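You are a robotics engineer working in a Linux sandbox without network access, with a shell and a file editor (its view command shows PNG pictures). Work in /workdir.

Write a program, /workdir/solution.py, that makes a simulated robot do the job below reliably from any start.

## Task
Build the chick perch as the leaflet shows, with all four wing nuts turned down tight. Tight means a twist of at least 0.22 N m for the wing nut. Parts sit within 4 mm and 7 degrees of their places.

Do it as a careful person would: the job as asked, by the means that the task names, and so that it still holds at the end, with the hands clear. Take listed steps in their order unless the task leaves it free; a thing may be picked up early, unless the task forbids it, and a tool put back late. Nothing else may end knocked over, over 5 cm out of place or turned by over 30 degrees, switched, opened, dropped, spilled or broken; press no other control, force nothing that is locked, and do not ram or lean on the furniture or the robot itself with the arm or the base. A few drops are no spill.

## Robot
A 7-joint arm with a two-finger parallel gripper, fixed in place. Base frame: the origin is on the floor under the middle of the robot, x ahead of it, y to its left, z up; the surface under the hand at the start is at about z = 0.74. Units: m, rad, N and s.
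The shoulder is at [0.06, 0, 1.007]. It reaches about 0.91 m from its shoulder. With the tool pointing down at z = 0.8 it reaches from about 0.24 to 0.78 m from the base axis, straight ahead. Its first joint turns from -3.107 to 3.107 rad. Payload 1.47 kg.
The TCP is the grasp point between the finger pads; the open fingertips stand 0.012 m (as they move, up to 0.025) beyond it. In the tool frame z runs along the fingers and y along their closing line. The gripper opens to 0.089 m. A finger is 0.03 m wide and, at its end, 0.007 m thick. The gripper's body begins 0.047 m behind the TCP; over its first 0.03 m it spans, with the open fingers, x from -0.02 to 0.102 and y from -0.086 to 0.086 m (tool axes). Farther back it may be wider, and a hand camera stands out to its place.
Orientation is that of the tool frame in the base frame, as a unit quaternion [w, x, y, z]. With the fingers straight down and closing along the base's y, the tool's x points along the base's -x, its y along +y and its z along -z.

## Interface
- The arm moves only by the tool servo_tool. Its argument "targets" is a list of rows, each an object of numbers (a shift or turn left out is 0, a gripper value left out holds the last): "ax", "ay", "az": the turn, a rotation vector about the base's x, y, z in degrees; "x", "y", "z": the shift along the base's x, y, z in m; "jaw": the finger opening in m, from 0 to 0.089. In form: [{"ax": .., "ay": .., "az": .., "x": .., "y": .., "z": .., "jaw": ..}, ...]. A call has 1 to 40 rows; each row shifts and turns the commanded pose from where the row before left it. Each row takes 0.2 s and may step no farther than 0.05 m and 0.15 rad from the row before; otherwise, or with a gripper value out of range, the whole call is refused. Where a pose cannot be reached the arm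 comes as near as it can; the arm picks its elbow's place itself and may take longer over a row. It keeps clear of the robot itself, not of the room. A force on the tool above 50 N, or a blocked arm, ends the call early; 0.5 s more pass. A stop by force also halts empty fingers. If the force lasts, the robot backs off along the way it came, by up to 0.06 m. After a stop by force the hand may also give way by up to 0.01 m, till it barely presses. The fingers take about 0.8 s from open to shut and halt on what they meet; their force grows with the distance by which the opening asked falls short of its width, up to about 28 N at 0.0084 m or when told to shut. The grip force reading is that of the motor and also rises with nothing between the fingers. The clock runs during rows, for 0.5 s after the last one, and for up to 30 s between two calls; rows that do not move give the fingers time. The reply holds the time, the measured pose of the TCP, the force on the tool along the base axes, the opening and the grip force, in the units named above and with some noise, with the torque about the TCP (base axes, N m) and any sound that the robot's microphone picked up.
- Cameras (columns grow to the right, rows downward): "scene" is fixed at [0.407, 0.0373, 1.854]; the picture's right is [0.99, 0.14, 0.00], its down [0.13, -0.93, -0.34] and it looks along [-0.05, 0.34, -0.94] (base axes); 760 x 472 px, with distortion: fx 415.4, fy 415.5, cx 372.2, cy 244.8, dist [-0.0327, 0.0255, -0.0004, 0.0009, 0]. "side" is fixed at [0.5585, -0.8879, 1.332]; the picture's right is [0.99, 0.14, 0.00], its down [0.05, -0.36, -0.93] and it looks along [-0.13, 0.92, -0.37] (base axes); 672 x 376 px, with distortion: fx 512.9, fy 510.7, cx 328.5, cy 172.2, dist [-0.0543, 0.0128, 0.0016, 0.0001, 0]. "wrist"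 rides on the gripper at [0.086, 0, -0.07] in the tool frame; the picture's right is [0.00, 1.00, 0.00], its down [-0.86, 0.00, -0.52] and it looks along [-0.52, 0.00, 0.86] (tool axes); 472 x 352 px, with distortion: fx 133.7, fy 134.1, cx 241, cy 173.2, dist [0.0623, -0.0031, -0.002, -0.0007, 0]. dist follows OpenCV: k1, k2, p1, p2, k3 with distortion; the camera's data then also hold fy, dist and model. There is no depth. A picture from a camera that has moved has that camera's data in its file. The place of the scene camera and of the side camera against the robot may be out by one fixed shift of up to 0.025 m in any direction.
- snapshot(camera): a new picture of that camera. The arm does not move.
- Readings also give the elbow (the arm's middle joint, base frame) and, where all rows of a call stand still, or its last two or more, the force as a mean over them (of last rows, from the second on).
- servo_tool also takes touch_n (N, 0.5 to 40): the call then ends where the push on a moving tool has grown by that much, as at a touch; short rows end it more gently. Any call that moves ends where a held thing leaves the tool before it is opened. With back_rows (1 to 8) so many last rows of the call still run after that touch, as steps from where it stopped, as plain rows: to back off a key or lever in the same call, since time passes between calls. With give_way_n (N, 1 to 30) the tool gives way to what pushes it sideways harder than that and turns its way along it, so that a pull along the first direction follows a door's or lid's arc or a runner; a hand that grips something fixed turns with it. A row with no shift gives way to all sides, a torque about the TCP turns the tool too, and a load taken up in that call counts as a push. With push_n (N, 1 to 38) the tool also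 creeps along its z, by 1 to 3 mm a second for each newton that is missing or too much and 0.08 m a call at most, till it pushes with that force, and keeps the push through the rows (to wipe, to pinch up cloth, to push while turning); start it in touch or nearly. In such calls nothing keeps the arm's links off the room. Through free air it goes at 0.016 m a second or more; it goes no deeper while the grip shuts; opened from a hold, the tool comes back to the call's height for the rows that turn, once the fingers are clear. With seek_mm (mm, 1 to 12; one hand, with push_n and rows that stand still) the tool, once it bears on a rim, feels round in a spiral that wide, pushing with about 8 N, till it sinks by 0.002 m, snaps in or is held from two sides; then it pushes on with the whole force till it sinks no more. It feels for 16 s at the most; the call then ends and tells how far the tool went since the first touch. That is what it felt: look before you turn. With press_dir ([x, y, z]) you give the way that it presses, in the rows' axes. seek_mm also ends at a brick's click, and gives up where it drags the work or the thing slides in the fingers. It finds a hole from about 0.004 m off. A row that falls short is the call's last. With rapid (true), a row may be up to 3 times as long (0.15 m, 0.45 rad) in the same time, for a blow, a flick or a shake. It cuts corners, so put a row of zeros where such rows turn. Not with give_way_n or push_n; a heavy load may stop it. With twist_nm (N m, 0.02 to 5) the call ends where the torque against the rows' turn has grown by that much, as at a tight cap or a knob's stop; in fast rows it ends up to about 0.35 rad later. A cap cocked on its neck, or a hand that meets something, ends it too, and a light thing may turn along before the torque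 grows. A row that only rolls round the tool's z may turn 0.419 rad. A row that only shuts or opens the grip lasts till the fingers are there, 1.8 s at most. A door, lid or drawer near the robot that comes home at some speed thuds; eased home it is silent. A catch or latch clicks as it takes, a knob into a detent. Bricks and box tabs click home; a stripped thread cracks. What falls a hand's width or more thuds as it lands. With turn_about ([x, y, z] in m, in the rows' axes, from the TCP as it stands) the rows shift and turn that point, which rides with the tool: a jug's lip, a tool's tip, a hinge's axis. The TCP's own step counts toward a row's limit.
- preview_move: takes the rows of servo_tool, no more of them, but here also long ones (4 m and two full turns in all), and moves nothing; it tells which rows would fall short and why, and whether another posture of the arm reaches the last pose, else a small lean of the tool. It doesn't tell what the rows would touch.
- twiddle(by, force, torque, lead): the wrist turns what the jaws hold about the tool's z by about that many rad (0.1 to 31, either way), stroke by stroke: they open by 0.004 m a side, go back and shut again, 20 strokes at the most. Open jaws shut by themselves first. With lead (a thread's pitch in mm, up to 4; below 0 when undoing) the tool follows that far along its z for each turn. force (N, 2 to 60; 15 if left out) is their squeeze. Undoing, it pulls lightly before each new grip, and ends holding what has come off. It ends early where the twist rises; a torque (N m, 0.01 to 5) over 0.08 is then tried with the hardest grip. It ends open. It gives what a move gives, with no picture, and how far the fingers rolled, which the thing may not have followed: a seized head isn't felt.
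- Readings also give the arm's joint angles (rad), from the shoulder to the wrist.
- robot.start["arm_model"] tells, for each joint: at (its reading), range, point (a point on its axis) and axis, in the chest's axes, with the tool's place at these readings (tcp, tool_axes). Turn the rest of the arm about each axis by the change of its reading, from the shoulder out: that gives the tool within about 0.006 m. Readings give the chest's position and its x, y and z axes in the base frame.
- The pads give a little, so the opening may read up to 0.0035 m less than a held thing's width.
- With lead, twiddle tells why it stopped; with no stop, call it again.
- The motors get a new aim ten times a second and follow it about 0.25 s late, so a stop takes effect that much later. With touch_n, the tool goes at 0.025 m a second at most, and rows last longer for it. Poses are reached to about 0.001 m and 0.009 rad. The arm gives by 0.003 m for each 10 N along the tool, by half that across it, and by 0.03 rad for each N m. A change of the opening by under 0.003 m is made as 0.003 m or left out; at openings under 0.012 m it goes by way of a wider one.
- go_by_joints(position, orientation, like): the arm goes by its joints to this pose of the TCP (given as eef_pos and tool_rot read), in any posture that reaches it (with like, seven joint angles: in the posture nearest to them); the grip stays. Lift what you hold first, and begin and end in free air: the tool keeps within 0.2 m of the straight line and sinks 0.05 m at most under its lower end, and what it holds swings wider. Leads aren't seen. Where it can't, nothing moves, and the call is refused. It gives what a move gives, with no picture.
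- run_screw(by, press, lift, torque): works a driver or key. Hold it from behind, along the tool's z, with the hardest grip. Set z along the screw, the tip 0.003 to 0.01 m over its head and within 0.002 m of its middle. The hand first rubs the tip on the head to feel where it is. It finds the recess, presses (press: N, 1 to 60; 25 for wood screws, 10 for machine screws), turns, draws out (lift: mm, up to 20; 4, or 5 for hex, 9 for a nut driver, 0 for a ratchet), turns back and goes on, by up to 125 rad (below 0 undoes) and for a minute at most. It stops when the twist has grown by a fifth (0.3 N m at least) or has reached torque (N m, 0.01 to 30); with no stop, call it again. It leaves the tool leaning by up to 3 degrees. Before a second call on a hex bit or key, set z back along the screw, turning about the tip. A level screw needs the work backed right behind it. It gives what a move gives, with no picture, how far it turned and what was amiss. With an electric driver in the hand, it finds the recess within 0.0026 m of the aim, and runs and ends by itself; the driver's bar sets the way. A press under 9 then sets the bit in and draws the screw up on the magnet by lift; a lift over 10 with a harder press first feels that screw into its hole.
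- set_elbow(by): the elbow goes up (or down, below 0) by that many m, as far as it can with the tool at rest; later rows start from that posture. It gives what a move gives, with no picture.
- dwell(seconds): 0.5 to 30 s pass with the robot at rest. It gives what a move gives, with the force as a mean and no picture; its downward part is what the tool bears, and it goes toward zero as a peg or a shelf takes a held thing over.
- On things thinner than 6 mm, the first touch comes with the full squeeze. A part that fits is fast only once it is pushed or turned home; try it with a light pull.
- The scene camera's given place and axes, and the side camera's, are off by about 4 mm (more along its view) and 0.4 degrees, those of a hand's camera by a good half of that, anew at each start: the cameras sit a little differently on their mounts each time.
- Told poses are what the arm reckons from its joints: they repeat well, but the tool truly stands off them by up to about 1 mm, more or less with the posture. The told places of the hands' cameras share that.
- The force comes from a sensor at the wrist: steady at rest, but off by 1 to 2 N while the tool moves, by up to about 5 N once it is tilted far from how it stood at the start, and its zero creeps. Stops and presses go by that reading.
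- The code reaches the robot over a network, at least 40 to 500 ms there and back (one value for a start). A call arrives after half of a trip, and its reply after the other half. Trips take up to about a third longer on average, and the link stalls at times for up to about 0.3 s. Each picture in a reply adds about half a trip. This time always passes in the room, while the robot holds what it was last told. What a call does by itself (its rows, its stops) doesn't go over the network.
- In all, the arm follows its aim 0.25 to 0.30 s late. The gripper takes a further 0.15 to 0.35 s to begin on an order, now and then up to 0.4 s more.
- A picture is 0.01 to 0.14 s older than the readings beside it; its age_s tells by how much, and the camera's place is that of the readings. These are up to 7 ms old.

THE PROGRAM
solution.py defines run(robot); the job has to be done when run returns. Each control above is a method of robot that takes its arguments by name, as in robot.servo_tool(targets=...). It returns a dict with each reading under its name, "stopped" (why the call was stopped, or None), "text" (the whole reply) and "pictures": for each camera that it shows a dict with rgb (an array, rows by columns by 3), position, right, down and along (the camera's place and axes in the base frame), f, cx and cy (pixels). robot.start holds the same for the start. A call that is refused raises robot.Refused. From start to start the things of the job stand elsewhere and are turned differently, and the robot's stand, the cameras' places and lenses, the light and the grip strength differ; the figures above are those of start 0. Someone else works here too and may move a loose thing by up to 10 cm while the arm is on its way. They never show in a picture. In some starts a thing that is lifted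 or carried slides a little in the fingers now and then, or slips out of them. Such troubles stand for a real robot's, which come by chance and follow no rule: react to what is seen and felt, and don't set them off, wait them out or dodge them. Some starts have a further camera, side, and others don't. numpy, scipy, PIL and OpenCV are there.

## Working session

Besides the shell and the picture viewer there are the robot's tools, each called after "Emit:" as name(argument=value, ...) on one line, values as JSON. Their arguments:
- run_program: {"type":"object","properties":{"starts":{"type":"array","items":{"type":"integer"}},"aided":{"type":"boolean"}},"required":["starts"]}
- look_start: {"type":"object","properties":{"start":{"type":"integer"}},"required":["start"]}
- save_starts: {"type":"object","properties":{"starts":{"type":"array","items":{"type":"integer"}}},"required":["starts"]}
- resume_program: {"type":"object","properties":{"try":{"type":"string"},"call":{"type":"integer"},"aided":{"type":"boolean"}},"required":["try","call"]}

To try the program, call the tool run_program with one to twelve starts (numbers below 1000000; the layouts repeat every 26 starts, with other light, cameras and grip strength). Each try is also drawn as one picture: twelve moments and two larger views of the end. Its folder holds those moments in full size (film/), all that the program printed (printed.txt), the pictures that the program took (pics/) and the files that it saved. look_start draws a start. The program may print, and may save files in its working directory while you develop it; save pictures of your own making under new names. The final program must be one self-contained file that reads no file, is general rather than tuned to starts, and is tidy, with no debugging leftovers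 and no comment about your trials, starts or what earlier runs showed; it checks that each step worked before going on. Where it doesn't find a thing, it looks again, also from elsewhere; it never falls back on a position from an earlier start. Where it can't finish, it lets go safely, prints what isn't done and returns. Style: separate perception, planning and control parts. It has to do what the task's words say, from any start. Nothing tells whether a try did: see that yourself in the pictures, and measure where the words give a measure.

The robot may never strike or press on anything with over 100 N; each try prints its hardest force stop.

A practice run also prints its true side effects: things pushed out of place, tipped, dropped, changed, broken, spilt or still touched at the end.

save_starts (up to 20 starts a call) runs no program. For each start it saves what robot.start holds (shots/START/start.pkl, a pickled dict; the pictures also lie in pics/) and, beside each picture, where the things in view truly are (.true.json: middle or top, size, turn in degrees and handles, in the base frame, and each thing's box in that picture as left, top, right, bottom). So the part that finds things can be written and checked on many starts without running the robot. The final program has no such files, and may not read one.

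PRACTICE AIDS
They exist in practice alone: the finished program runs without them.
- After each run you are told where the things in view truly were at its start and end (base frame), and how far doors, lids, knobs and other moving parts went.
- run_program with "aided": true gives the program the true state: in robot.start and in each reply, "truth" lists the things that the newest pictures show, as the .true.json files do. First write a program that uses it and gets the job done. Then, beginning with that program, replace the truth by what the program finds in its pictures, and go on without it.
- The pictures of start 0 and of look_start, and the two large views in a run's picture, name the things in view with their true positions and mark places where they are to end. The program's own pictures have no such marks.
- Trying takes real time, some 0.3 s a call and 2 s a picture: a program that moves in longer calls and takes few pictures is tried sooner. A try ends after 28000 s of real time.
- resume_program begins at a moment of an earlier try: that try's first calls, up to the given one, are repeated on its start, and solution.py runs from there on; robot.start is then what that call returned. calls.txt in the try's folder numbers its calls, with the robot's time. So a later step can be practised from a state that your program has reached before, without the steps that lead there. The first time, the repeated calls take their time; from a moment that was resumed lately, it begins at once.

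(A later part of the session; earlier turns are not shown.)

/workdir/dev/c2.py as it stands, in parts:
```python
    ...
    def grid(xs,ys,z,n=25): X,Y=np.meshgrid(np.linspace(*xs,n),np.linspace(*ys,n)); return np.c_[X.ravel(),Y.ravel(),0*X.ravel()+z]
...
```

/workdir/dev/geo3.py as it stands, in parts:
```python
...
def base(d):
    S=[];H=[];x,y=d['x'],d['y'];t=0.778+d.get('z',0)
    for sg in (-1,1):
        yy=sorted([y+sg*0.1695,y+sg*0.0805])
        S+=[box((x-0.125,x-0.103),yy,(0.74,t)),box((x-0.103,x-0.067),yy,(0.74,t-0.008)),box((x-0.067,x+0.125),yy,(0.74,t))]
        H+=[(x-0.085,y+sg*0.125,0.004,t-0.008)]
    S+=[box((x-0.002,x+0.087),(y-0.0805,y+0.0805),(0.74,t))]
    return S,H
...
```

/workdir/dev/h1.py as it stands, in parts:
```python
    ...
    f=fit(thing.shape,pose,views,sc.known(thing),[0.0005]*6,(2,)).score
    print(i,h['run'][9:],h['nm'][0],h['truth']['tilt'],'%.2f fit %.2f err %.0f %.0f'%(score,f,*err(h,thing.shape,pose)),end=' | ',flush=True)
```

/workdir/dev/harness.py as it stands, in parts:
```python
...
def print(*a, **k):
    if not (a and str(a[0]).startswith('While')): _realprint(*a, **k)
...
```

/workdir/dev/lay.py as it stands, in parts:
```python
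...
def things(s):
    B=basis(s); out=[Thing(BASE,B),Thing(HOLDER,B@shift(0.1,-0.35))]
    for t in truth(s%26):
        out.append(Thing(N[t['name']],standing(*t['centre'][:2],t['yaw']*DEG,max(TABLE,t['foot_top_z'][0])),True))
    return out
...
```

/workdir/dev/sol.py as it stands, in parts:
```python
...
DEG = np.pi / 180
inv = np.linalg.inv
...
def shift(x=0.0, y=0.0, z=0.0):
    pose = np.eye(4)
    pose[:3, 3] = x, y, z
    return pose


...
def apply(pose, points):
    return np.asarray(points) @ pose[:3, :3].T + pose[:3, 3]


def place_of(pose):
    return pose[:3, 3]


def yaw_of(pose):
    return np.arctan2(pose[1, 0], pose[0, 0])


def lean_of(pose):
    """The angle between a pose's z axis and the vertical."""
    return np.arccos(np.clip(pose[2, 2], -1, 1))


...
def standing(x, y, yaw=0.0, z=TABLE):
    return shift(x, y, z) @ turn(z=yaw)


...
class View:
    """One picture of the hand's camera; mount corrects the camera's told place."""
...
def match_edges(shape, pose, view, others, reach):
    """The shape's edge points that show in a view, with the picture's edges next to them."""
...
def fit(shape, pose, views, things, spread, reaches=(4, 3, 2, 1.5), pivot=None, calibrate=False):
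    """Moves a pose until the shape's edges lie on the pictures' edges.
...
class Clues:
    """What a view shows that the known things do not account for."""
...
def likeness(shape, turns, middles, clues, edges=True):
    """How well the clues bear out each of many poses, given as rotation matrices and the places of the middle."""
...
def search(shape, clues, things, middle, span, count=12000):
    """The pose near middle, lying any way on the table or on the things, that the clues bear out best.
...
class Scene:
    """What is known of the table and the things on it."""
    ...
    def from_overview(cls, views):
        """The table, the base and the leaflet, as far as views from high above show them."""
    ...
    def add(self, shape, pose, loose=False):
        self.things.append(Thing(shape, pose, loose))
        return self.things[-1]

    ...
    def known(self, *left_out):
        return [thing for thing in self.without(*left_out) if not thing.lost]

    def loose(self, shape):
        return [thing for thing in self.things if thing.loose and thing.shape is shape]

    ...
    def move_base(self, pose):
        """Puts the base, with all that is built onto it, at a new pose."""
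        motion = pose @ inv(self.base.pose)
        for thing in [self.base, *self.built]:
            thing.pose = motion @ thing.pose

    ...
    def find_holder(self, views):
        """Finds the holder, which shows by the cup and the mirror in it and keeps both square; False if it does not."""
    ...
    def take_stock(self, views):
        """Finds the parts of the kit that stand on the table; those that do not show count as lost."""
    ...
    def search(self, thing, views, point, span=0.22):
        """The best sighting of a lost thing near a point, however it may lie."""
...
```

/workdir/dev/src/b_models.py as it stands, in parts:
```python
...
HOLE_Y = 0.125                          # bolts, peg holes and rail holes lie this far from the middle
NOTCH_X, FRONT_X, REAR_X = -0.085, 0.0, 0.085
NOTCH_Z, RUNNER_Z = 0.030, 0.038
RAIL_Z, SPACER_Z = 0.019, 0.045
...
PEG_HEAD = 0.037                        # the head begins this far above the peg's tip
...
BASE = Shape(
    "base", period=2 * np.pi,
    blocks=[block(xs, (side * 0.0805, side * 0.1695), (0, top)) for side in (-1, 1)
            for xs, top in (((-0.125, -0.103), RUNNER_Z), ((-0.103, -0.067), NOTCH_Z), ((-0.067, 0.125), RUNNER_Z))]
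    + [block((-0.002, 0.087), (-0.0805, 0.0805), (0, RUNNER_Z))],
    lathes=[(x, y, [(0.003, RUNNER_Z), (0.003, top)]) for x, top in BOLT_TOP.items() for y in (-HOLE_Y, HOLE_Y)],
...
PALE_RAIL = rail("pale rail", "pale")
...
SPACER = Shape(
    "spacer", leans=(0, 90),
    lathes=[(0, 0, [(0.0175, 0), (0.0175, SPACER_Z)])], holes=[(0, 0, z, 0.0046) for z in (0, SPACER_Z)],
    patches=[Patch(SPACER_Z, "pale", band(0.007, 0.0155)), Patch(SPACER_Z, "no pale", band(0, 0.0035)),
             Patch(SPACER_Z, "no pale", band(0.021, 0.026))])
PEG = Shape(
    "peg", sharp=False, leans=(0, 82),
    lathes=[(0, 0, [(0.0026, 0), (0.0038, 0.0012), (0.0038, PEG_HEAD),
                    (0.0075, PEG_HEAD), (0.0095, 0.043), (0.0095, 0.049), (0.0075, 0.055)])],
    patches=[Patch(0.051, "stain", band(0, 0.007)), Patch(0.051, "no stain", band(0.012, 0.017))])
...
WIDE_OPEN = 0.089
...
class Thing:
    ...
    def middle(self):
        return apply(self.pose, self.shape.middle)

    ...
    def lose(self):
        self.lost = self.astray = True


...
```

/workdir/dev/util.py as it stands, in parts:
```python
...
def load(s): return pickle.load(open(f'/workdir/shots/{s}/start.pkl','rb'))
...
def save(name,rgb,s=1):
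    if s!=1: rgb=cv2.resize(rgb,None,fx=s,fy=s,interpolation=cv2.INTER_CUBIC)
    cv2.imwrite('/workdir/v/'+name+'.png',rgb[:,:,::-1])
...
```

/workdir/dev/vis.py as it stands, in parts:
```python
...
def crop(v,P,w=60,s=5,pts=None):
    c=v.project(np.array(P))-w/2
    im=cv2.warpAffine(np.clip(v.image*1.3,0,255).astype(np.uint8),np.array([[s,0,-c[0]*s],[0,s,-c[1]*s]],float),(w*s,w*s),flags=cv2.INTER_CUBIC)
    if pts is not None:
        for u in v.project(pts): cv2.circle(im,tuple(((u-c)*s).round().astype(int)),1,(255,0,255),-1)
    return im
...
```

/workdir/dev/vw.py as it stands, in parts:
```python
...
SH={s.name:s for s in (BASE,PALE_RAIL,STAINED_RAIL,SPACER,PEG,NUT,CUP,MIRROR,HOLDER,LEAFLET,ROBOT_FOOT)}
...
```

```bash
cd /workdir/dev; cat src/c_perception.py
```

```text
# ======================================================================================
# Perception
# ======================================================================================

Sighting = namedtuple("Sighting", "pose score")
LEAST_MATCH = 0.2                       # the share of its outline that a thing must show
HOLE_MATCH = 0.42                       # the least score of a hole that is there
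SHINY = (NUT, MIRROR)                   # these may mirror the cloth


def best_of(sightings):
    return max(sightings, key=lambda sighting: sighting.score)


def ramp(values, zero, one):
    return np.clip((values - zero) / (one - zero), 0, 1)


def sample(image, pixels, how=cv2.INTER_LINEAR):
    pixels = pixels.astype(np.float32)
    return cv2.remap(image, pixels[..., 0], pixels[..., 1], how, borderMode=cv2.BORDER_CONSTANT)


class View:
    """One picture of the hand's camera; mount corrects the camera's told place."""

    BODY_ROW = 268                      # below this row the gripper's body fills the picture

    def __init__(self, picture, tool, gap, mount):
        self.image = cv2.GaussianBlur(np.asarray(picture["rgb"], np.float32), (0, 0), 0.6)
        self.focal = np.array([picture["f"], picture["fy"]])
        self.centre = np.array([picture["cx"], picture["cy"]])
        self.dist = np.array(picture["dist"], float)
        axes = np.stack([picture["right"], picture["down"], picture["along"]], 1)
        self.told = shift(*picture["position"])
        self.told[:3, :3] = Rotation.from_matrix(axes).as_matrix()
        self.camera = self.told @ mount
        self.tool, self.gap = tool, gap
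        self.free = self.beside_hand(gap)
        self.colour, self.cues = self.read_colours()

    def project(self, points, camera=None):
        camera = self.camera if camera is None else camera
        local = (points - place_of(camera)) @ camera[:3, :3]
        x, y = (local[..., axis] / np.maximum(local[..., 2], 1e-3) for axis in (0, 1))
        k1, k2, p1, p2 = self.dist[:4]
        square = np.minimum(x * x + y * y, 6)
        gain = 1 + k1 * square + k2 * square ** 2
        return np.stack([x * gain + 2 * p1 * x * y + p2 * (square + 2 * x * x),
                         y * gain + 2 * p2 * x * y + p1 * (square + 2 * y * y)], -1) * self.focal + self.centre

    def rays(self):
        """The direction in which each pixel looks."""
        pixels = np.indices(self.free.shape)[::-1].reshape(2, -1).T
        flat = cv2.undistortPoints(((pixels - self.centre) / self.focal)[:, None], np.eye(3), self.dist)[:, 0]
        rays = np.c_[flat, np.ones(len(flat))] @ self.camera[:3, :3].T
        return rays / norm(rays, axis=1, keepdims=True)

    def beside_hand(self, gap):
        """1 where the picture shows the room and 0 where it shows the hand."""
        hand = np.zeros(self.image.shape[:2], np.uint8)
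        for solid in finger_solids(gap):
            corners = self.project(apply(self.tool, skin(solid, 0.02)))
            cv2.fillConvexPoly(hand, cv2.convexHull(np.round(corners).astype(np.int32)), 1)
        hand[self.BODY_ROW:], hand[:3], hand[:, :3], hand[:, -3:] = 1, 1, 1, 1
        return 1 - cv2.dilate(hand, np.ones((5, 5), np.uint8))

    def beside(self, things):
        """1 where the picture shows neither the hand nor any of the things."""
        free = self.free.copy()
        for thing in things:
            for points in thing.shape.skins:
                local = apply(inv(self.camera) @ thing.pose, points)
                local = local[norm(local[:, :2], axis=1) < 2.4 * local[:, 2]]
                if len(local):
                    corners = np.round(self.project(apply(self.camera, local))).astype(np.int32)
                    cv2.fillConvexPoly(free, cv2.convexHull(corners), 0)
        return free

    def read_colours(self):
        """Each pixel's redness, blueness and lightness against the cloth, and how much it looks like each material."""
        log = np.log(self.image + 4)
        colour = np.dstack([log[..., 0] - log[..., 1], log[..., 2] - log[..., 1], log[..., 1]])
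        green = (colour[..., 0] < -0.1) & (colour[..., 1] < -0.08) & (self.image[..., 1] > 20) & (self.free > 0)
        cloth = np.median(colour[green if green.any() else self.free > 0], 0)
        red, blue, light = np.moveaxis(colour - cloth, 2, 0)
        warm = red + 0.75 * (cloth[0] + 0.35)           # the same for a paler or a deeper green
        ruddy = warm - 0.3 * light
        vivid = np.clip(1 - 1.35 * (cloth[0] + 0.33) - 0.33 * (cloth[2] - 4.2), 0.55, 1)      # less if washed out
        red = red / vivid
        around = cv2.medianBlur(np.uint8(40 * log[..., 1]), 21) / 40
        gleam = ramp(log[..., 1] - around, 0.25, 0.5) * ramp(blue, 0.1, 0.25)
        cues = {"cloth": ramp(red, 0.3, 0.12) * ramp(blue, 0.5, 0.35) * (1 - gleam),
                "paper": ramp(light, 0.1, 0.4) * ramp(red, 0.1, 0.25) * ramp(blue - warm, -0.35, -0.15),
                "pale": ramp(red, 0.2, 0.35) * ramp(ruddy, 0.7, 0.5) * ramp(light, -0.2, 0.3),
                "stain": ramp(ruddy, 0.5, 0.75) * ramp(warm, 0.4, 0.55),
                "red": ramp(ruddy, 0.9, 1.3),
                "yellow": ramp(blue / vivid, -0.45, -0.8) * ramp(light, -0.1, 0.3) * ramp(red, 0.2, 0.35),
                "shine": ramp(red + light, 0.0, 1.2) * ramp(warm - 0.5 * blue, 0.5, 0.3)}
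        return colour - cloth, {name: np.round(255 * cue).astype(np.uint8) for name, cue in cues.items()}

    def find_edges(self, points, tangents, reach):
        """For points on a model's edges: the picture's edge within reach pixels, its normal and its contrast."""
        pixels = self.project(points)
        along = self.project(points + 1e-4 * tangents) - pixels
        along /= norm(along, axis=1, keepdims=True) + 1e-12
        across = along[:, ::-1] * [-1, 1]
        offsets = np.arange(-reach - 1.5, reach + 1.51, 0.5)
        lines = pixels[:, None] + offsets[:, None] * across[:, None]
        profile = sum(sample(self.image, lines + side * along[:, None], cv2.INTER_CUBIC) for side in (-0.7, 0.7)) / 2
        change = profile[:, 2:] - profile[:, :-2]
        slope, offsets = norm(change, axis=2), offsets[1:-1]
        peaks = (slope[:, 1:-1] >= slope[:, :-2]) & (slope[:, 1:-1] >= slope[:, 2:])
        best = np.argmax(peaks * slope[:, 1:-1] * np.exp(-0.5 * (offsets[1:-1] / reach) ** 2), 1) + 1
        rows = np.arange(len(points))
        before, top, after = (slope[rows, best + step] for step in (-1, 0, 1))
        found = offsets[best] + np.clip(0.25 * (after - before) / np.maximum(2 * top - before - after, 1e-6), -1, 1)
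        found += 0.15 * np.sign(change[rows, best].sum(1))          # blur spreads the brighter side
        contrast = top * peaks[rows, best - 1] / (norm(profile[rows, best + 1], axis=1) + 60)
        return pixels + found[:, None] * across, across, contrast


def from_above(views, cue, height, xs, ys, things=(), slant=1.8):
    """A cue mapped onto a level plane, and where it was seen: the hand and the things given hide it.

    Each spot is taken from the views that look most steeply down on it.
    """
    total, weights = np.zeros((2, len(ys), len(xs)), np.float32)
    for view in views:
        eye = place_of(view.camera) - height * UP
        columns, rows = (np.flatnonzero(abs(axis - at) < slant * eye[2]) for axis, at in ((xs, eye[0]), (ys, eye[1])))
        if len(columns) and len(rows):
            x, y = np.meshgrid(xs[columns], ys[rows])
            pixels = view.project(np.dstack([x, y, 0 * x + height]))
            square = (x - eye[0]) ** 2 + (y - eye[1]) ** 2 + eye[2] ** 2
            weight = sample(view.beside(things), pixels, cv2.INTER_NEAREST) * (eye[2] ** 2 / square) ** 6 / square
            total[np.ix_(rows, columns)] += weight * sample(view.cues[cue], pixels) / 255
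            weights[np.ix_(rows, columns)] += weight
    return total / np.maximum(weights, 1e-9), np.float32(weights > 0)


def spot(shape, views, middle, span, things=(), foot=TABLE, cell=0.002, most=1):
    """The places within span of middle that look most like a standing shape, the likeliest first."""
    margin = int((shape.radius + 0.018) / cell)
    steps = np.arange(-int(span / cell) - margin, int(span / cell) + margin + 1) * cell
    xs, ys = middle[0] + steps, middle[1] + steps
    maps = {(height, cue): from_above(views, cue.split()[-1], foot + height, xs, ys, things)
            for height, cue, _ in shape.patches}
    x, y = np.meshgrid(*[np.arange(-margin, margin + 1) * cell] * 2)
    best, yaws = np.zeros((2, len(steps) - 2 * margin, len(steps) - 2 * margin))
    for yaw in np.arange(0, max(shape.period, 1e-6), np.clip(2.5 * cell / shape.radius, 2 * DEG, 12 * DEG)):
        along, across = x * np.cos(yaw) + y * np.sin(yaw), y * np.cos(yaw) - x * np.sin(yaw)
        score = 1
        for patch in shape.patches:
            region = patch.region(along, across).astype(np.float32)
            cue, seen = (cv2.matchTemplate(layer, region / region.sum(), cv2.TM_CCORR) for layer in maps[patch[:2]])
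            share = cue / np.maximum(seen, 0.6)
            score = score * (1 - share - 0.3 * ramp(seen, 0.5, 0) if patch.cue.startswith("no ") else share).clip(0)
        yaws[score > best] = yaw
        best = np.maximum(best, score)
    sightings = []
    smooth = cv2.GaussianBlur(best, (0, 0), 1.5)
    rows, columns = np.nonzero(smooth == ndimage.maximum_filter(smooth, int(0.015 / cell) | 1))
    for index in np.argsort(-smooth[rows, columns])[:most]:
        row, column = rows[index], columns[index]
        pose = standing(xs[column + margin], ys[row + margin], yaws[row, column], foot)
        sightings.append(Sighting(pose, best[max(row - 1, 0):row + 2, max(column - 1, 0):column + 2].max()))
    return sightings


def cast(solid, start, way):
    """How many times way rays go from start till they enter a solid (infinite if never), and across which axis."""
    way = np.where(abs(way) < 1e-9, 1e-9, way)
    near, far = (solid.middle - solid.half - start) / way, (solid.middle + solid.half - start) / way
    enter, leave = np.minimum(near, far), np.maximum(near, far)
    if solid.round:
        offset, square = (start - solid.middle)[..., :2], (way[:, :2] ** 2).sum(1)
        closest = -(offset * way[:, :2]).sum(1) / square
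        miss = ((offset + closest[:, None] * way[:, :2]) ** 2).sum(1)
        half = np.sqrt(np.maximum(solid.half[0] ** 2 - miss, 0) / square)
        enter[:, :2], leave[:, :2] = (closest - half)[:, None], (closest + half)[:, None]
    entry = enter.max(1).clip(0)
    return np.where(entry < leave.min(1), entry, np.inf), enter.argmax(1)


def hidden(points, eye, things):
    """Which of the points cannot be seen from eye for the things in between."""
    covered = np.zeros(len(points), bool)
    for shape, pose in things:
        start = apply(inv(pose), points)
        for solid in shape.solids:
            covered |= cast(solid, start, apply(inv(pose), eye) - start)[0] < 1
    return covered


def match_edges(shape, pose, view, others, reach):
    """The shape's edge points that show in a view, with the picture's edges next to them."""
    eye = place_of(view.camera)
    outline = shape.outline(apply(inv(pose), eye))
    points = apply(pose, outline[:, :3])
    tangents, outward = outline[:, 3:6] @ pose[:3, :3].T, outline[:, 6:] @ pose[:3, :3].T
    seen = (sample(view.free, view.project(points)[None], cv2.INTER_NEAREST)[0] > 0) & (points[:, 2] > TABLE + 0.005)
    seen &= ((points - eye) @ view.camera[:3, 2] > 0.03) & (norm((points - eye)[:, :2], axis=1) < 0.26)
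    seen[seen] = ~hidden((points + 0.001 * outward)[seen], eye, [(shape, pose), *others])
    return (points[seen], *view.find_edges(points[seen], tangents[seen], reach)) if seen.any() else None


def bare_share(thing, view, things):
    """How much of a thing's place shows the bare cloth in a view, and how much of the place is in sight."""
    eye, points = place_of(view.camera), apply(thing.pose, thing.shape.core)
    pixels = view.project(points)[None]
    seen = (sample(view.free, pixels, cv2.INTER_NEAREST)[0] > 0) & ((points - eye) @ view.camera[:3, 2] > 0.03)
    seen &= ~hidden(points, eye, nearby(thing.shape, thing.pose, things))
    return (sample(view.cues["cloth"], pixels)[0] * seen).sum() / 255 / max(seen.sum(), 1), seen.mean()


def shows(thing, view, things):
    """Whether a view bears out that a thing is at its pose: it covers the cloth there, and has edges."""
    bare, seen = bare_share(thing, view, things)
    edges = fit(thing.shape, thing.pose, [view], things, [0.0005] * 6, (2,)).score
    return seen < 0.2 or (bare < 0.2 or thing.shape in SHINY) and edges > LEAST_MATCH


def nearby(shape, pose, things):
    return [(thing.shape, thing.pose) for thing in things
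            if norm((thing.place - place_of(pose))[:2]) < thing.shape.radius + shape.radius + 0.1]


def fit(shape, pose, views, things, spread, reaches=(4, 3, 2, 1.5), pivot=None, calibrate=False):
    """Moves a pose until the shape's edges lie on the pictures' edges.

    spread is how far the pose may be out, as three shifts and three turns about pivot (by default its own frame).
    Gives a Sighting, whose score is the share of the outline that was matched.
    With calibrate, the camera's mount is fitted too and the views are corrected.
    """
    pivot = pose if pivot is None else pivot
    others = nearby(shape, pose, things)
    spread = np.array([*spread, *([0.004] * 3 + [0.01] * 3 if calibrate else [])]) + 1e-7
    values, score = np.zeros(len(spread)), 0.0

    def motion(guess):
        return pivot @ nudge(guess[:6]) @ inv(pivot)

    def misses(guess, view, points, edges, normals):
        camera = view.told @ nudge(guess[6:]) if calibrate else view.camera
        return ((view.project(apply(motion(guess), points), camera) - edges) * normals).sum(1)

    for reach in reaches:
        rows = []
        for view in views:
            match = match_edges(shape, motion(values) @ pose, view, others, reach)
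            if match:
                seen = (view, apply(inv(motion(values)), match[0]), match[1], match[2])
                miss = misses(values, *seen)
                slopes = [(misses(values + step, *seen) - miss) / 1e-6 for step in 1e-6 * np.eye(len(values))]
                rows.append(np.stack([miss, match[3], *slopes], 1))
        if not rows:
            return Sighting(pose, 0.0)
        rows = np.vstack(rows)
        miss, strength, slopes = rows[:, 0], np.clip(rows[:, 1] / 0.12, 0, 1) ** 2, rows[:, 2:]
        step = np.zeros(len(values))
        for _ in range(6):
            weights = strength / (1 + ((miss + slopes @ step) / (0.35 * reach)) ** 2) ** 2
            step = -np.linalg.solve(slopes.T @ (slopes * weights[:, None]) + np.diag(spread ** -2),
                                    slopes.T @ (weights * miss) + values / spread ** 2)
        values += step
        score = np.mean(strength * (abs(miss + slopes @ step) < 0.7))
        if calibrate:
            for view in views:
                view.camera = view.told @ nudge(values[6:])
    return Sighting(motion(values) @ pose, score)


def colour_change(colours, reference):
    return ramp(norm((colours - reference) * [1, 0.7, 0.45], axis=-1), 0.08, 0.25)


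def slid(pose, views, span=0.02, cell=0.0002):
    """A sighting of a rail, moved along itself to where its holes show best; its long edges tell little of that."""
    steps, window = (np.arange(-round(size / cell), round(size / cell) + 1) * cell for size in (span + 0.01, 0.01))
    odd = np.zeros(len(steps))
    for view, hole in product(views, (-HOLE_Y, HOLE_Y)):
        x, y = np.meshgrid(hole + steps, [0, -0.0015, 0.0015, -0.008, 0.008, -0.011, 0.011])
        pixels = view.project(apply(pose, np.dstack([x, y, 0 * x + RAIL_Z])))
        colours, seen = sample(view.colour, pixels), sample(view.free, pixels, cv2.INTER_NEAREST).min(0)
        detail = norm(np.gradient(pixels[0], axis=0), axis=1) / cell / 1000
        odd += seen * detail.clip(0, 2) * colour_change(colours[:3], colours[3:].mean(0)).mean(0)
    scores = np.convolve(odd, np.clip((RAIL_HOLE - abs(window)) / 0.001, -1, 1), "valid") * cell / (4 * RAIL_HOLE)
    alongs = np.linspace(-span, span, len(scores))
    best = np.argmax(scores - 1.5 * abs(alongs))
    return Sighting(pose @ shift(alongs[best]), scores[best])


def lacks_hole(pose, view):
    """Whether a view shows the place of one of a rail's holes, but no hole there."""
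    ends = np.array([[[hole + along, 0, RAIL_Z] for along in (-0.008, 0.008)] for hole in (-HOLE_Y, HOLE_Y)])
    in_sight = sample(view.free, view.project(apply(pose, ends)), cv2.INTER_NEAREST).all(1).any()
    return in_sight and slid(pose, [view], 0.002).score < HOLE_MATCH


def aligned(shape, pose, views, things):
    """The pose of a rail that lies any way, rolled and moved along itself to where the most of its outline shows."""
    def evidence(guess):
        total = 0.0
        for view in views:
            if match := match_edges(shape, guess, view, nearby(shape, guess, things), 2):
                points, edges, normals, contrast = match
                close = abs(((view.project(points) - edges) * normals).sum(1)) < 1
                total += (close * ramp(contrast, 0, 0.12) ** 2 - 0.3).sum()
        return total

    for _ in range(2):
        pivot = pose @ shift(*shape.middle)
        rolled = (pivot @ turn(x=roll * DEG) @ shift(*-shape.middle) for roll in range(-30, 31, 15))
        pose = max((fit(shape, guess, views, things, (0.003, 0.005, 0.005, 0.2, 0.1, 0.05), (5, 4, 3, 2, 1.5),
                        pivot).pose for guess in rolled), key=evidence)
        pose = max((pose @ shift(along) for along in np.arange(-0.12, 0.121, 0.005)), key=evidence)
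    return pose


PLAIN = (BASE, HOLDER, PALE_RAIL, STAINED_RAIL)         # things with large faces of one colour
UNSURE = 0.35                                           # how odd a spot counts that cannot be judged
# The cue that a shape shows above some height, and the share of it that stands out; a nut mirrors what it stands on.
MARKS = {PEG: ("stain", PEG_HEAD, 1), NUT: ("shine", 0, 0.6), CUP: ("red", STUB, 1), STAINED_RAIL: ("stain", 0, 1),
         MIRROR: ("yellow", 0.086, 1), SPACER: ("pale", 0, 1), PALE_RAIL: ("pale", 0, 1)}


class Clues:
    """What a view shows that the known things do not account for."""

    def __init__(self, view, things, within_table):
        self.view, self.within_table = view, within_table
        depth, faces = self.foresee(things)
        odd = 1 - view.cues["cloth"] / 255
        for face in np.unique(faces[faces > 1]):
            colours = view.colour[faces == face]
            odd[faces == face] = np.maximum(colour_change(colours, np.median(colours, 0)), UNSURE)
        known = (ndimage.minimum_filter(faces, 3) == ndimage.maximum_filter(faces, 3)) & (faces > 0)
        log = np.log(view.image + 25)
        across, down = (cv2.Sobel(log, cv2.CV_32F, *order, scale=1 / 8) for order in ((1, 0), (0, 1)))
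        slopes = np.dstack([(across ** 2 - down ** 2).sum(2), 2 * (across * down).sum(2)])      # at twice their angle
        size = norm(slopes, axis=2, keepdims=True) + 1e-9
        slopes = cv2.GaussianBlur(slopes / size * ramp(np.sqrt(size), 0.02, 0.16), (0, 0), 0.7)
        self.layers = np.dstack([depth, np.where(known, odd, UNSURE), slopes]).astype(np.float32)

    def foresee(self, things):
        """For each pixel how far off the known things are, and the number of the plain face it shows (cloth: 1)."""
        eye, rays = place_of(self.view.camera), self.view.rays()
        depth = (TABLE - eye[2]) / np.minimum(rays[:, 2], -0.01)
        faces = np.where(self.within_table(eye + depth[:, None] * rays) > 0.008, 1, 0)
        for index, thing in enumerate(things):
            into, size = inv(thing.pose), np.hypot(thing.shape.radius, thing.shape.height / 2)
            near = np.flatnonzero(norm(np.cross(rays, thing.middle - eye), axis=1) < size)
            for solid in thing.shape.solids:
                entry, axis = cast(solid, apply(into, eye), rays[near] @ into[:3, :3].T)
                first = entry < depth[near]
                depth[near[first]] = entry[first]
                faces[near[first]] = (2 + 3 * index + axis[first]) * (thing.shape in PLAIN)
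        return (layer.reshape(self.view.free.shape) * self.view.free for layer in (depth, faces))

    def at(self, points):
        """For rows of points: their pixels, whether they are in sight, how odd they look and the slopes there."""
        pixels = self.view.project(points)
        layers = sample(self.layers, pixels)
        seen = norm(points - place_of(self.view.camera), axis=-1) < np.minimum(layers[..., 0] + 0.004, 0.38)
        return pixels, seen, layers[..., 1], layers[..., 2:]


def evenly(rows, count):
    return rows[np.linspace(0, len(rows) - 1, count).astype(int)]


@lru_cache(maxsize=None)
def aspects(shape, count=400):
    """Directions all round a shape, and for each the points and tangents of the edges that show from there."""
    heights, angles = np.linspace(-1, 1, count + 2)[1:-1], np.pi * (3 - 5 ** 0.5) * np.arange(count)
    directions = np.c_[np.sqrt(1 - heights ** 2)[:, None] * np.c_[np.cos(angles), np.sin(angles)], heights]
    table = []
    for eye in shape.middle + directions * (0.14 + shape.radius):
        edges = shape.outline(eye)
        edges = edges[~hidden(edges[:, :3] + 0.001 * edges[:, 6:], eye, [(shape, np.eye(4))])]
        table.append(evenly(edges, 56)[:, :6] - np.r_[shape.middle, 0, 0, 0])
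    return directions, np.array(table, np.float32)


def likeness(shape, turns, middles, clues, edges=True):
    """How well the clues bear out each of many poses, given as rotation matrices and the places of the middle."""
    cue, lowest, cover = MARKS[shape]
    back = turns.transpose(0, 2, 1)
    core, marks = (evenly(points - shape.middle, count) @ back + middles[:, None]
                   for points, count in ((shape.core, 29), (shape.skin[shape.skin[:, 2] > lowest], 13)))
    directions, table = aspects(shape)
    sums, counts = np.zeros((2, 3, len(turns)))
    for clue in clues:
        pixels, seen, _, _ = clue.at(marks)
        tests = [clue.at(core)[1:3], (seen, sample(clue.view.cues[cue], pixels) / 255)]
        if edges:
            towards = ((place_of(clue.view.camera) - middles)[:, None] @ turns)[:, 0]
            outline = table[np.argmax(towards @ directions.T, 1)]
            points = outline[..., :3] @ back + middles[:, None]
            pixels, seen, _, slopes = clue.at(points)
            x, y = np.moveaxis(clue.view.project(points + 0.001 * outline[..., 3:] @ back) - pixels, -1, 0)
            across = slopes[..., 0] * (y * y - x * x) - slopes[..., 1] * 2 * x * y
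            tests.append((seen, across / (x * x + y * y + 1e-9)))
        for index, (seen, values) in enumerate(tests):
            sums[index] += (seen * values).mean(1)
            counts[index] += seen.mean(1)
    odd, colour, edge = sums / (counts + 0.5)
    on_table = ramp(clues[0].within_table(middles), 0, 0.03) * (norm((middles - SHOULDER)[:, :2], axis=1) < FULL_REACH)
    return ramp(odd, 0, cover) ** 2 * ramp(colour, -0.04, 0.2) * (edge + 0.1) * on_table


def guesses(shape, clues, relief, middle, span, count, random):
    """Random poses where the clues look odd: turns, middles, and whether each may lie askew."""
    steps = np.arange(-span, span, 0.003)
    spots = np.dstack([*np.meshgrid(middle[0] + steps, middle[1] + steps), np.zeros([len(steps)] * 2)])
    spots[..., 2] = relief.lack(spots) + 0.006
    pixels, seen, odd, _ = map(np.array, zip(*(clue.at(spots) for clue in clues)))
    colour = np.array([sample(clue.view.cues[MARKS[shape][0]], at) for clue, at in zip(clues, pixels)]) / 255
    odd, colour = (cv2.GaussianBlur((seen * layer).sum(0) / (seen.sum(0) + 0.5), (0, 0), blur)
                   for layer, blur in ((odd, 0.8), (colour, 4)))
    odds = (odd ** 4 * ramp(colour, 0, 0.05)).ravel() + 1e-12
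    middles = spots.reshape(-1, 3)[random.choice(len(odds), count, p=odds / odds.sum())]
    askew = random.random(count) < 0.4
    leans = np.where(askew & (random.random(count) < 0.5), np.arccos(random.uniform(-1, 1, count)),
                     random.choice(shape.leans, count))
    yaws, spins = random.uniform(0, 2 * np.pi, (2, count))
    if shape in RAILS:
        angles = np.c_[yaws, askew * random.uniform(-0.75, 0.75, count), leans]
        return Rotation.from_euler("ZYX", angles).as_matrix(), middles, askew
    angles = np.c_[yaws, leans, spins * (askew | (shape.period == 0))]
    return Rotation.from_euler("ZXZ", angles).as_matrix(), middles, askew


def search(shape, clues, things, middle, span, count=12000):
    """The pose near middle, lying any way on the table or on the things, that the clues bear out best.

    Random guesses are bettered step by step.
    """
    random, relief = np.random.default_rng(int(clues[0].view.image.sum())), Relief(things)
    skin = shape.skin[::len(shape.skin) // 120 + 1] - shape.middle
    levers = np.array([norm(np.delete(skin, axis, 1), axis=1).max() for axis in range(3)])

    def rated(turns, middles, askew, edges=True):
        """Lays the poses onto what is under them, and scores them."""
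        middles[:, 2] += relief.lack(skin @ turns.transpose(0, 2, 1) * [0.85, 0.85, 1] + middles[:, None]).max(1)
        return likeness(shape, turns, middles, clues, edges) * np.where(askew, 0.88, 1)

    turns, middles, askew = guesses(shape, clues, relief, middle, span, count, random)
    keep = np.argsort(-rated(turns, middles, askew, edges=False))[:count // 3]
    turns, middles, askew = turns[keep], middles[keep], askew[keep]
    scores = rated(turns, middles, askew)
    for pace, alive in zip(np.geomspace(0.006, 0.0007, 80), np.geomspace(count / 12, 40, 80).astype(int)):
        keep = np.argsort(-scores)[:alive]
        turns, middles, askew, scores = turns[keep], middles[keep], askew[keep], scores[keep]
        noise = random.normal(0, pace, (alive, 7)) * random.random((alive, 7))
        own = Rotation.from_rotvec(noise[:, :3] / levers * np.c_[askew, askew, askew | (shape.period == 0)])
        new_turns = Rotation.from_rotvec(noise[:, 3:4] / levers.max() * UP).as_matrix() @ turns @ own.as_matrix()
        new_middles = middles + np.c_[noise[:, 4:6], np.zeros(alive)] + turns[..., 0] * noise[:, 6:] * levers[1] / 0.04
        new_scores = rated(new_turns, new_middles, askew)
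        better = new_scores > scores
        turns[better], middles[better], scores[better] = new_turns[better], new_middles[better], new_scores[better]
    best = np.argmax(scores)
    pose = shift(*middles[best])
    pose[:3, :3] = turns[best]
    return Sighting(pose @ shift(*-shape.middle), scores[best])
```

```bash
cd /workdir/dev; cat vis.py | head -20; cat ../runs/067_start559/pics/113_wrist.json; echo; grep -n "LIKELY\|SURE\b\|SEARCHES\|WIDE_OPEN =\|CAMERA" src/*.py | head -20; grep -n "def hunting_grounds" -A16 src/e_planning.py; grep -n "class Relief" -A32 src/*.py | cut -d- -f3-; grep -n "^SPACER =" -A8 src/b_models.py; grep -n "def look" -A10 src/f_control.py; grep -n "lru_cache" -A1 src/*.py | cut -c1-120
```

```text
from util import survey,SS,save,loadpic
from sol import *
import pickle
def mosaic(V,z,B,xr,yr,cell):
    for v in V:
        for k in range(3): v.cues['c%d'%k]=np.clip(v.image[...,k],0,255).astype(np.uint8)
    c=apply(B,[np.mean(xr),np.mean(yr),0]); R=np.hypot(xr[1]-xr[0],yr[1]-yr[0])/2; st=np.arange(-R,R,cell)
    im=np.dstack([from_above(V,'c%d'%k,z,c[0]+st,c[1]+st)[0] for k in range(3)])*255
    X,Y=np.meshgrid(np.arange(xr[1],xr[0],-cell),np.arange(yr[1],yr[0],-cell),indexing='ij'); P=apply(B,np.dstack([X,Y,0*X]))
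    return np.clip(sample(im.astype(np.float32),(P[...,:2]-c[:2]+R)/cell)*1.3,0,255).astype(np.uint8)
def crop(v,P,w=60,s=5,pts=None):
    c=v.project(np.array(P))-w/2
    im=cv2.warpAffine(np.clip(v.image*1.3,0,255).astype(np.uint8),np.array([[s,0,-c[0]*s],[0,s,-c[1]*s]],float),(w*s,w*s),flags=cv2.INTER_CUBIC)
    if pts is not None:
        for u in v.project(pts): cv2.circle(im,tuple(((u-c)*s).round().astype(int)),1,(255,0,255),-1)
    return im
def grid(ims,n):
    while len(ims)%n: ims.append(ims[0]*0)
    return np.vstack([np.hstack(ims[i:i+n]) for i in range(0,len(ims),n)])
{"position": [0.5852, -0.3889, 0.9341], "right": [-0.5941, -0.8044, -0.0051], "down": [-0.7514, 0.5527, 0.3605], "along": [-0.2871, 0.2181, -0.9328], "f": 133.7, "cx": 241.0, "cy": 173.2, "fy": 134.1, "dist": [0.0623, -0.0031, -0.002, -0.0007, 0], "model": "radial", "age_s": 0.042}
src/b_models.py:220:WIDE_OPEN = 0.089
src/b_models.py:221:CAMERA = shift(0.086, 0, -0.07)         # the camera's place in the tool frame
src/c_perception.py:322:UNSURE = 0.35                                           # how odd a spot counts that cannot be judged
src/c_perception.py:337:            odd[faces == face] = np.maximum(colour_change(colours, np.median(colours, 0)), UNSURE)
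src/c_perception.py:344:        self.layers = np.dstack([depth, np.where(known, odd, UNSURE), slopes]).astype(np.float32)
src/e_planning.py:392:        wish = hand_down(eye, azimuth(eye) + roll * DEG, tilt * DEG) @ inv(CAMERA)
src/e_planning.py:396:                miss = norm(place_of(tool @ CAMERA) - eye)
src/g_job.py:7:SURE, LIKELY = 0.33, 0.15               # scores of a search that end a hunt at once, and that will do at its end
src/g_job.py:8:SEARCHES = 45                           # after so many, a lost thing is only looked for where it was last seen
src/g_job.py:156:            if found.score > LIKELY:
src/g_job.py:158:            if trust(found) > SURE:
src/g_job.py:175:                widely = thing.tries not in thing.leads and self.searches < SEARCHES
415:def hunting_grounds(scene, start, spacing=0.26):
416-    """Points to search round for a lost thing: where it was, and then all over the table, the nearest first."""
417-    frame, half = scene.table
418-    steps = [((np.arange(count) + 0.5) / count * 2 - 1) * size
419-             for size, count in zip(half, np.round(2 * half / spacing))]
420-    points = [apply(frame, [x, y, 0]) for x, y in product(*steps)]
421-    return [start, *sorted((point for point in points if norm((point - SHOULDER)[:2]) < FULL_REACH),
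422-                           key=lambda point: norm(point - start))]
423-
424-
425-def free_spot(scene, thing):
426-    """An upright pose for a thing where it touches nothing, and the hand reaches it well and has room to lean."""
427-    things, twists = scene.known(thing), np.arange(0, 180, 20 if thing.shape in RAILS else 180) * DEG
428-    spots = [standing(*SHOULDER[:2], bearing) @ standing(radius, 0, twist, 0)
429-             for radius, bearing, twist in product(np.arange(0.32, 0.63, 0.02), np.arange(-1.4, 2.8, 0.04), twists)]
430-    spine, tops = np.linspace(-1, 1, 15)[:, None] * [thing.shape.radius, 0, 0], tops_of(things)
431-    lines = np.array([apply(spot, spine) for spot in spots])
src/b_models.py:296:class Relief:
    """A map of the heights of things over a floor, each grown by a margin."""

    CELL, REACH = 0.003, 1.3

    def __init__(self, things, floor=TABLE, margin=0.0):
        self.heights = np.full([int(2 * self.REACH / self.CELL)] * 2, floor, np.float32)
        solids = [apply(thing.pose, points) for thing in things for points in thing.shape.skins]
        for points in sorted(solids, key=lambda points: points[:, 2].max()):
            outline, top = cv2.convexHull(self.cells(points)), max(floor, points[:, 2].max() + margin)
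            cv2.fillConvexPoly(self.heights, outline, top)
            if margin:
                cv2.polylines(self.heights, [outline], True, top, 2 * round(margin / self.CELL))

    def cells(self, points):
        return np.round((points[..., :2] + self.REACH) / self.CELL).astype(np.int32).clip(0, len(self.heights) - 1)

    def lack(self, points):
        """How far each point would have to rise to be clear."""
        cells = self.cells(points)
        return self.heights[cells[..., 1], cells[..., 0]] - points[..., 2]
174:SPACER = Shape(
175-    "spacer", leans=(0, 90),
176-    lathes=[(0, 0, [(0.0175, 0), (0.0175, SPACER_Z)])], holes=[(0, 0, z, 0.0046) for z in (0, SPACER_Z)],
177-    patches=[Patch(SPACER_Z, "pale", band(0.007, 0.0155)), Patch(SPACER_Z, "no pale", band(0, 0.0035)),
178-             Patch(SPACER_Z, "no pale", band(0.021, 0.026))])
179-PEG = Shape(
180-    "peg", sharp=False, leans=(0, 82),
181-    lathes=[(0, 0, [(0.0026, 0), (0.0038, 0.0012), (0.0038, PEG_HEAD),
182-                    (0.0075, PEG_HEAD), (0.0095, 0.043), (0.0095, 0.049), (0.0075, 0.055)])],
117:    def look(self):
118-        return View(self.call("snapshot", camera="wrist")["pictures"]["wrist"], self.tool, self.gap, self.mount)
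src/a_geometry.py:8:from functools import lru_cache, partial
src/a_geometry.py-9-from heapq import heappop, heappush
--
src/b_models.py:251:@lru_cache(maxsize=None)
src/b_models.py-252-def hand_skin(gap):
--
src/c_perception.py:373:@lru_cache(maxsize=None)
src/c_perception.py-374-def aspects(shape, count=400):
--
src/e_planning.py:307:    @lru_cache(maxsize=None)
src/e_planning.py-308-    def accessible(entries, past_it):
```

```bash
cd /workdir/runs/067_start559; python3 - <<'E'
import glob,json
fs=sorted(glob.glob('pics/*_wrist.json'),key=lambda f:int(f.split('/')[-1].split('_')[0]))
print(len(fs))
for i,f in enumerate(fs[:125]):
    d=json.load(open(f)); print(i,f[5:-11],'%.2f,%.2f,%.2f'%tuple(d['position']),end=' | ')
E
```

```text
509
0 000 0.38,0.24,1.07 | 1 006 0.41,-0.29,1.19 | 2 008 0.51,-0.08,1.19 | 3 011 0.49,0.16,1.19 | 4 013 0.35,0.35,1.19 | 5 016 0.14,0.45,1.19 | 6 018 -0.10,0.43,1.19 | 7 022 0.46,-0.01,1.01 | 8 025 0.55,-0.02,1.01 | 9 027 0.56,0.06,1.04 | 10 031 0.53,0.14,1.01 | 11 035 0.44,0.10,1.01 | 12 038 0.36,-0.09,1.00 | 13 042 0.36,0.08,1.00 | 14 046 0.40,0.33,1.00 | 15 050 0.49,0.19,1.00 | 16 052 0.53,0.02,1.00 | 17 055 0.51,-0.14,1.00 | 18 057 0.43,-0.29,1.00 | 19 060 0.30,-0.41,1.00 | 20 062 0.33,-0.57,1.00 | 21 065 0.47,-0.48,1.00 | 22 067 0.58,-0.35,1.00 | 23 069 0.66,-0.20,1.00 | 24 072 0.69,-0.03,1.00 | 25 076 0.68,0.14,1.00 | 26 078 0.62,0.30,1.00 | 27 081 0.52,0.43,1.00 | 28 083 0.39,0.54,1.00 | 29 085 0.48,0.65,1.00 | 30 088 0.61,0.55,1.00 | 31 090 0.72,0.42,1.00 | 32 092 0.79,0.26,1.00 | 33 095 0.84,-0.07,1.00 | 34 097 0.80,-0.24,1.00 | 35 099 0.73,-0.39,1.00 | 36 102 0.63,-0.53,1.00 | 37 104 0.63,-0.30,0.93 | 38 106 0.72,-0.35,0.93 | 39 109 0.68,-0.21,0.93 | 40 111 0.54,-0.25,0.93 | 41 113 0.59,-0.39,0.93 | 42 116 0.65,-0.19,0.93 | 43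 118 0.74,-0.22,0.94 | 44 120 0.68,-0.09,0.93 | 45 123 0.55,-0.16,0.94 | 46 125 0.62,-0.28,0.93 | 47 128 0.55,0.29,1.02 | 48 131 0.66,0.28,0.86 | 49 138 0.43,0.12,0.91 | 50 142 0.43,0.17,0.88 | 51 147 0.43,0.17,0.90 | 52 151 0.65,-0.19,0.92 | 53 154 0.73,-0.22,0.92 | 54 161 0.46,-0.08,0.96 | 55 165 0.51,-0.09,0.93 | 56 177 0.51,-0.10,0.92 | 57 181 0.69,0.09,0.92 | 58 184 0.78,0.11,0.90 | 59 190 0.46,0.20,0.96 | 60 193 0.50,0.22,0.93 | 61 208 0.50,0.22,0.92 | 62 213 0.42,-0.37,0.92 | 63 217 0.48,-0.43,0.89 | 64 223 0.63,-0.08,1.04 | 65 226 0.68,-0.09,1.02 | 66 232 0.68,-0.09,0.95 | 67 235 0.34,0.14,0.92 | 68 239 0.41,0.18,0.89 | 69 252 0.55,0.16,0.94 | 70 254 0.65,0.20,0.94 | 71 256 0.52,0.26,0.94 | 72 258 0.45,0.13,0.94 | 73 260 0.58,0.06,0.94 | 74 263 0.58,0.11,0.94 | 75 265 0.69,0.13,0.94 | 76 267 0.56,0.21,0.94 | 77 269 0.48,0.09,0.94 | 78 271 0.60,0.01,0.94 | 79 274 0.65,0.05,0.94 | 80 276 0.75,0.06,0.94 | 81 278 0.64,0.16,0.94 | 82 280 0.54,0.04,0.94 | 83 282 0.66,-0.05,0.94 | 84 285 0.58,0.11,0.94 | 85 287 0.69,0.13,0.94 | 86 289 0.56,0.21,0.94 | 87 291 0.48,0.09,0.94 | 88 293 0.61,0.01,0.94 | 89 296 0.64,0.30,0.94 | 90 298 0.74,0.35,0.94 | 91 300 0.60,0.39,0.94 | 92 302 0.55,0.25,0.94 | 93 304 0.69,0.21,0.94 | 94 307 0.58,0.11,0.94 | 95 309 0.69,0.13,0.94 | 96 311 0.56,0.21,0.94 | 97 313 0.48,0.09,0.94 | 98 315 0.61,0.01,0.94 | 99 317 0.41,0.05,0.94 | 100 319 0.52,0.06,0.94 | 101 321 0.40,0.15,0.94 | 102 325 0.31,0.03,0.94 | 103 328 0.43,-0.05,0.94 | 104 331 0.41,0.29,0.94 | 105 333 0.49,0.36,0.94 | 106 335 0.34,0.37,0.94 | 107 337 0.33,0.23,0.94 | 108 340 0.48,0.21,0.94 | 109 342 0.58,0.12,0.94 | 110 344 0.68,0.15,0.94 | 111 346 0.55,0.23,0.94 | 112 348 0.47,0.10,0.94 | 113 350 0.60,0.02,0.94 | 114 352 0.84,0.06,0.98 | 115 355 0.87,0.06,1.04 | 116 357 0.87,0.16,1.00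 | 117 359 0.78,0.05,0.94 | 118 361 0.89,-0.05,0.94 | 119 363 0.84,0.29,0.96 | 120 365 0.84,0.29,0.96 | 121 367 0.80,0.38,0.94 | 122 369 0.78,0.27,0.94 | 123 371 0.86,0.19,1.00 | 124 374 0.65,-0.19,0.94 | 
```

```bash
cd /workdir/dev; sed -n 218,226p src/b_models.py; cat > rr.py <<'E'
from vis import *
import glob,json,resource,time
def rss(): return resource.getrusage(resource.RUSAGE_SELF).ru_maxrss//1024
def pics(run): return sorted(glob.glob(f'/workdir/runs/{run}/pics/*_wrist.json'),key=lambda f:int(f.split('/')[-1].split('_')[0]))
def load(f,mount=np.eye(4),gap=WIDE_OPEN):
    d=json.load(open(f)); d['rgb']=cv2.imread(f[:-4]+'png')[...,::-1]
    cam=shift(*d['position']); cam[:3,:3]=Rotation.from_matrix(np.stack([d['right'],d['down'],d['along']],1)).as_matrix()
    rel=shift(0.086,0,-0.07); rel[:3,:3]=Rotation.from_matrix(np.stack([[0,1,0],[-.857,0,-.515],[-.515,0,.857]],1)).as_matrix()
    return View(d,cam@inv(rel),gap,mount)
def resurvey(F,n):
    views=[load(f) for f in F[1:7]]; print('start',rss())
    scene=Scene.from_overview(views); print('overview',rss())
    close=[load(f) for f in F[7:n]]; print('views',rss())
    pose,score=fit(BASE,scene.base.pose,close,[],(0.01,0.01,0.001,0,0,0.05),(5,4,3,2,1.5,1.5),calibrate=True)
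    scene.move_base(pose); mount=inv(close[0].told)@close[0].camera
    for v in views: v.camera=v.told@mount
    scene.find_holder(views+close); print('holder',rss())
    scene.take_stock(views+close); print('stock',rss())
    return scene,mount,views+close
if __name__=='__main__':
    F=pics('067_start559'); scene,mount,keep=resurvey(F,37)
    peg=scene.loose(PEG)[0]; scene.search(peg,[load(f,mount) for f in F[37:42]],peg.middle); print('search',rss())
    pickle.dump(([(t.shape.name,t.pose,t.loose) for t in scene.things],scene.table,mount),open('/tmp/s559.pkl','wb'))
    for t in scene.things: print(t.shape.name,t.middle.round(3),end='; ')
E
time OMP_NUM_THREADS=1 python3 rr.py
```

```text
ROBOT_FOOT = Shape("robot", lathes=[(0, 0, [(0.085, 0), (0.085, 0.33)])])

WIDE_OPEN = 0.089
CAMERA = shift(0.086, 0, -0.07)         # the camera's place in the tool frame


def fingertip(gap):
    """How far the fingertips stand beyond the TCP; the fingers swing on a parallel linkage."""
    return np.sqrt(0.055 ** 2 - (gap / 2 - 0.009035) ** 2) - 0.02984
start 139
overview 142
views 299
holder 338
stock 497
search 497
robot [0.06  0.    0.905]; base [0.515 0.051 0.817]; leaflet [0.79  0.269 0.875]; cup [ 0.615 -0.299  0.784]; mirror [ 0.615 -0.374  0.806]; holder [ 0.615 -0.299  0.76 ]; pale rail [0.547 0.285 0.75 ]; stained rail [0.51  0.354 0.75 ]; stained rail [0.506 0.523 0.75 ]; spacer [ 0.435 -0.294  0.762]; spacer [ 0.425 -0.368  0.762]; spacer [ 0.814 -0.206  0.762]; spacer [0.336 0.135 0.762]; spacer [ 0.471 -0.165  0.762]; spacer [ 0.322 -0.34   0.762]; peg [0.694 0.089 0.768]; peg [ 0.648 -0.187  0.768]; wing nut [ 0.34 -0.13  0.75]; wing nut [ 0.791 -0.412  0.751]; wing nut [ 0.697 -0.129  0.751]; wing nut [ 0.525 -0.185  0.751]; 
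real	0m47.493s
user	0m46.285s
sys	0m1.396s
```

```bash
cd /workdir/dev; grep -n "^FRONT_X\|^HOLE_Y\|RUNNER_Z =\|NOTCH_X\b.*=" src/b_models.py | head; sed -n '/^BASE = /,/^[A-Z_]* = Shape/p' src/b_models.py | head -24; cat > r2.py <<'E'
from rr import *
from vw import SH
def scene559():
    th,table,mount=pickle.load(open('/tmp/s559.pkl','rb'))
    s=Scene(); s.table=table; s.things=[]
    for n,p,l in th: s.add(SH[n],p,l)
    s.base=s.things[1]; B=s.base.pose
    def put(t,p): t.pose=B@p; t.loose=False
    put(s.loose(PALE_RAIL)[0],standing(NOTCH_X,0,90*DEG,NOTCH_Z))
    for side in(-1,1): put(s.loose(PEG)[0],shift(NOTCH_X,side*HOLE_Y,NOTCH_Z+RAIL_Z-PEG_HEAD))
    sp=s.loose(SPACER); put(sp[1],shift(REAR_X,-HOLE_Y,RUNNER_Z)); sp[3].lose()
    return s,mount,sp[3]
if __name__=='__main__':
    s,mount,t=scene559(); F=pics('067_start559'); ims=[]
    for a in (69,74,84,94,109):
        V=[load(f,mount) for f in F[a:a+5]]; pt=np.r_[place_of(V[0].camera)[:2],0.76]
        t0=time.time(); f=s.search(t,V,pt); m=apply(f.pose,SPACER.middle)
        others=s.known(t); clues=[Clues(v,others,s.within_table) for v in V]
        print(a,m.round(3),'lean',round(lean_of(f.pose)/DEG),'yaw',round(yaw_of(f.pose)/DEG),'score %.3f'%f.score,'like %.3f %.3f'%(likeness(SPACER,f.pose[None,:3,:3],m[None],clues)[0],likeness(SPACER,f.pose[None,:3,:3],m[None],clues,False)[0]*10),'fit %.2f'%fit(SPACER,f.pose,V,others,[.0005]*6,(2,)).score,round(time.time()-t0))
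        if a in(74,84):
            for v in V: 
                e=match_edges(SPACER,f.pose,v,[],2); ims.append(crop(v,[.584,.11,.796],80,3,e[0] if a==74 else None))
            if a==84:
                for c,v in zip(clues,V):
                    v.image=np.dstack([c.layers[...,1]*196]*3); ims.append(crop(v,[.584,.11,.796],80,3))
    save('a',grid(ims,5))
E
OMP_NUM_THREADS=1 python3 r2.py
```

```text
139:HOLE_Y = 0.125                          # bolts, peg holes and rail holes lie this far from the middle
140:NOTCH_X, FRONT_X, REAR_X = -0.085, 0.0, 0.085
141:NOTCH_Z, RUNNER_Z = 0.030, 0.038
BASE = Shape(
    "base", period=2 * np.pi,
    blocks=[block(xs, (side * 0.0805, side * 0.1695), (0, top)) for side in (-1, 1)
            for xs, top in (((-0.125, -0.103), RUNNER_Z), ((-0.103, -0.067), NOTCH_Z), ((-0.067, 0.125), RUNNER_Z))]
    + [block((-0.002, 0.087), (-0.0805, 0.0805), (0, RUNNER_Z))],
    lathes=[(x, y, [(0.003, RUNNER_Z), (0.003, top)]) for x, top in BOLT_TOP.items() for y in (-HOLE_Y, HOLE_Y)],
    holes=[(NOTCH_X, y, NOTCH_Z, 0.004) for y in (-HOLE_Y, HOLE_Y)],
    patches=[Patch(RUNNER_Z, "pale", strips(0, 0.12, 0.085, 0.165)),
             Patch(RUNNER_Z, "pale", area(0.003, 0.082, 0.08)),
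             Patch(RUNNER_Z, "no pale", area(-0.125, -0.008, 0.075)),
             Patch(RUNNER_Z, "no pale", area(0.093, 0.125, 0.075)),
             Patch(RUNNER_Z, "no pale", strips(0.13, 0.15, 0.085, 0.165))])
PALE_RAIL = rail("pale rail", "pale")
STAINED_RAIL = rail("stained rail", "stain")
RAILS = (PALE_RAIL, STAINED_RAIL)
SPACER = Shape(
69 [0.584 0.11  0.796] lean 90 yaw -10 score 0.119 like 0.114 0.208 fit 0.53 12
74 [0.584 0.111 0.796] lean 91 yaw -10 score 0.114 like 0.109 0.189 fit 0.53 12Traceback (most recent call last):
  File "/workdir/dev/r2.py", line 22, in <module>
    e=match_edges(SPACER,f.pose,v,[],2); ims.append(crop(v,[.584,.11,.796],80,3,e[0] if a==74 else None))
                                                                                ~^^^
TypeError: 'NoneType' object is not subscriptable
```

View /workdir/v/a.png

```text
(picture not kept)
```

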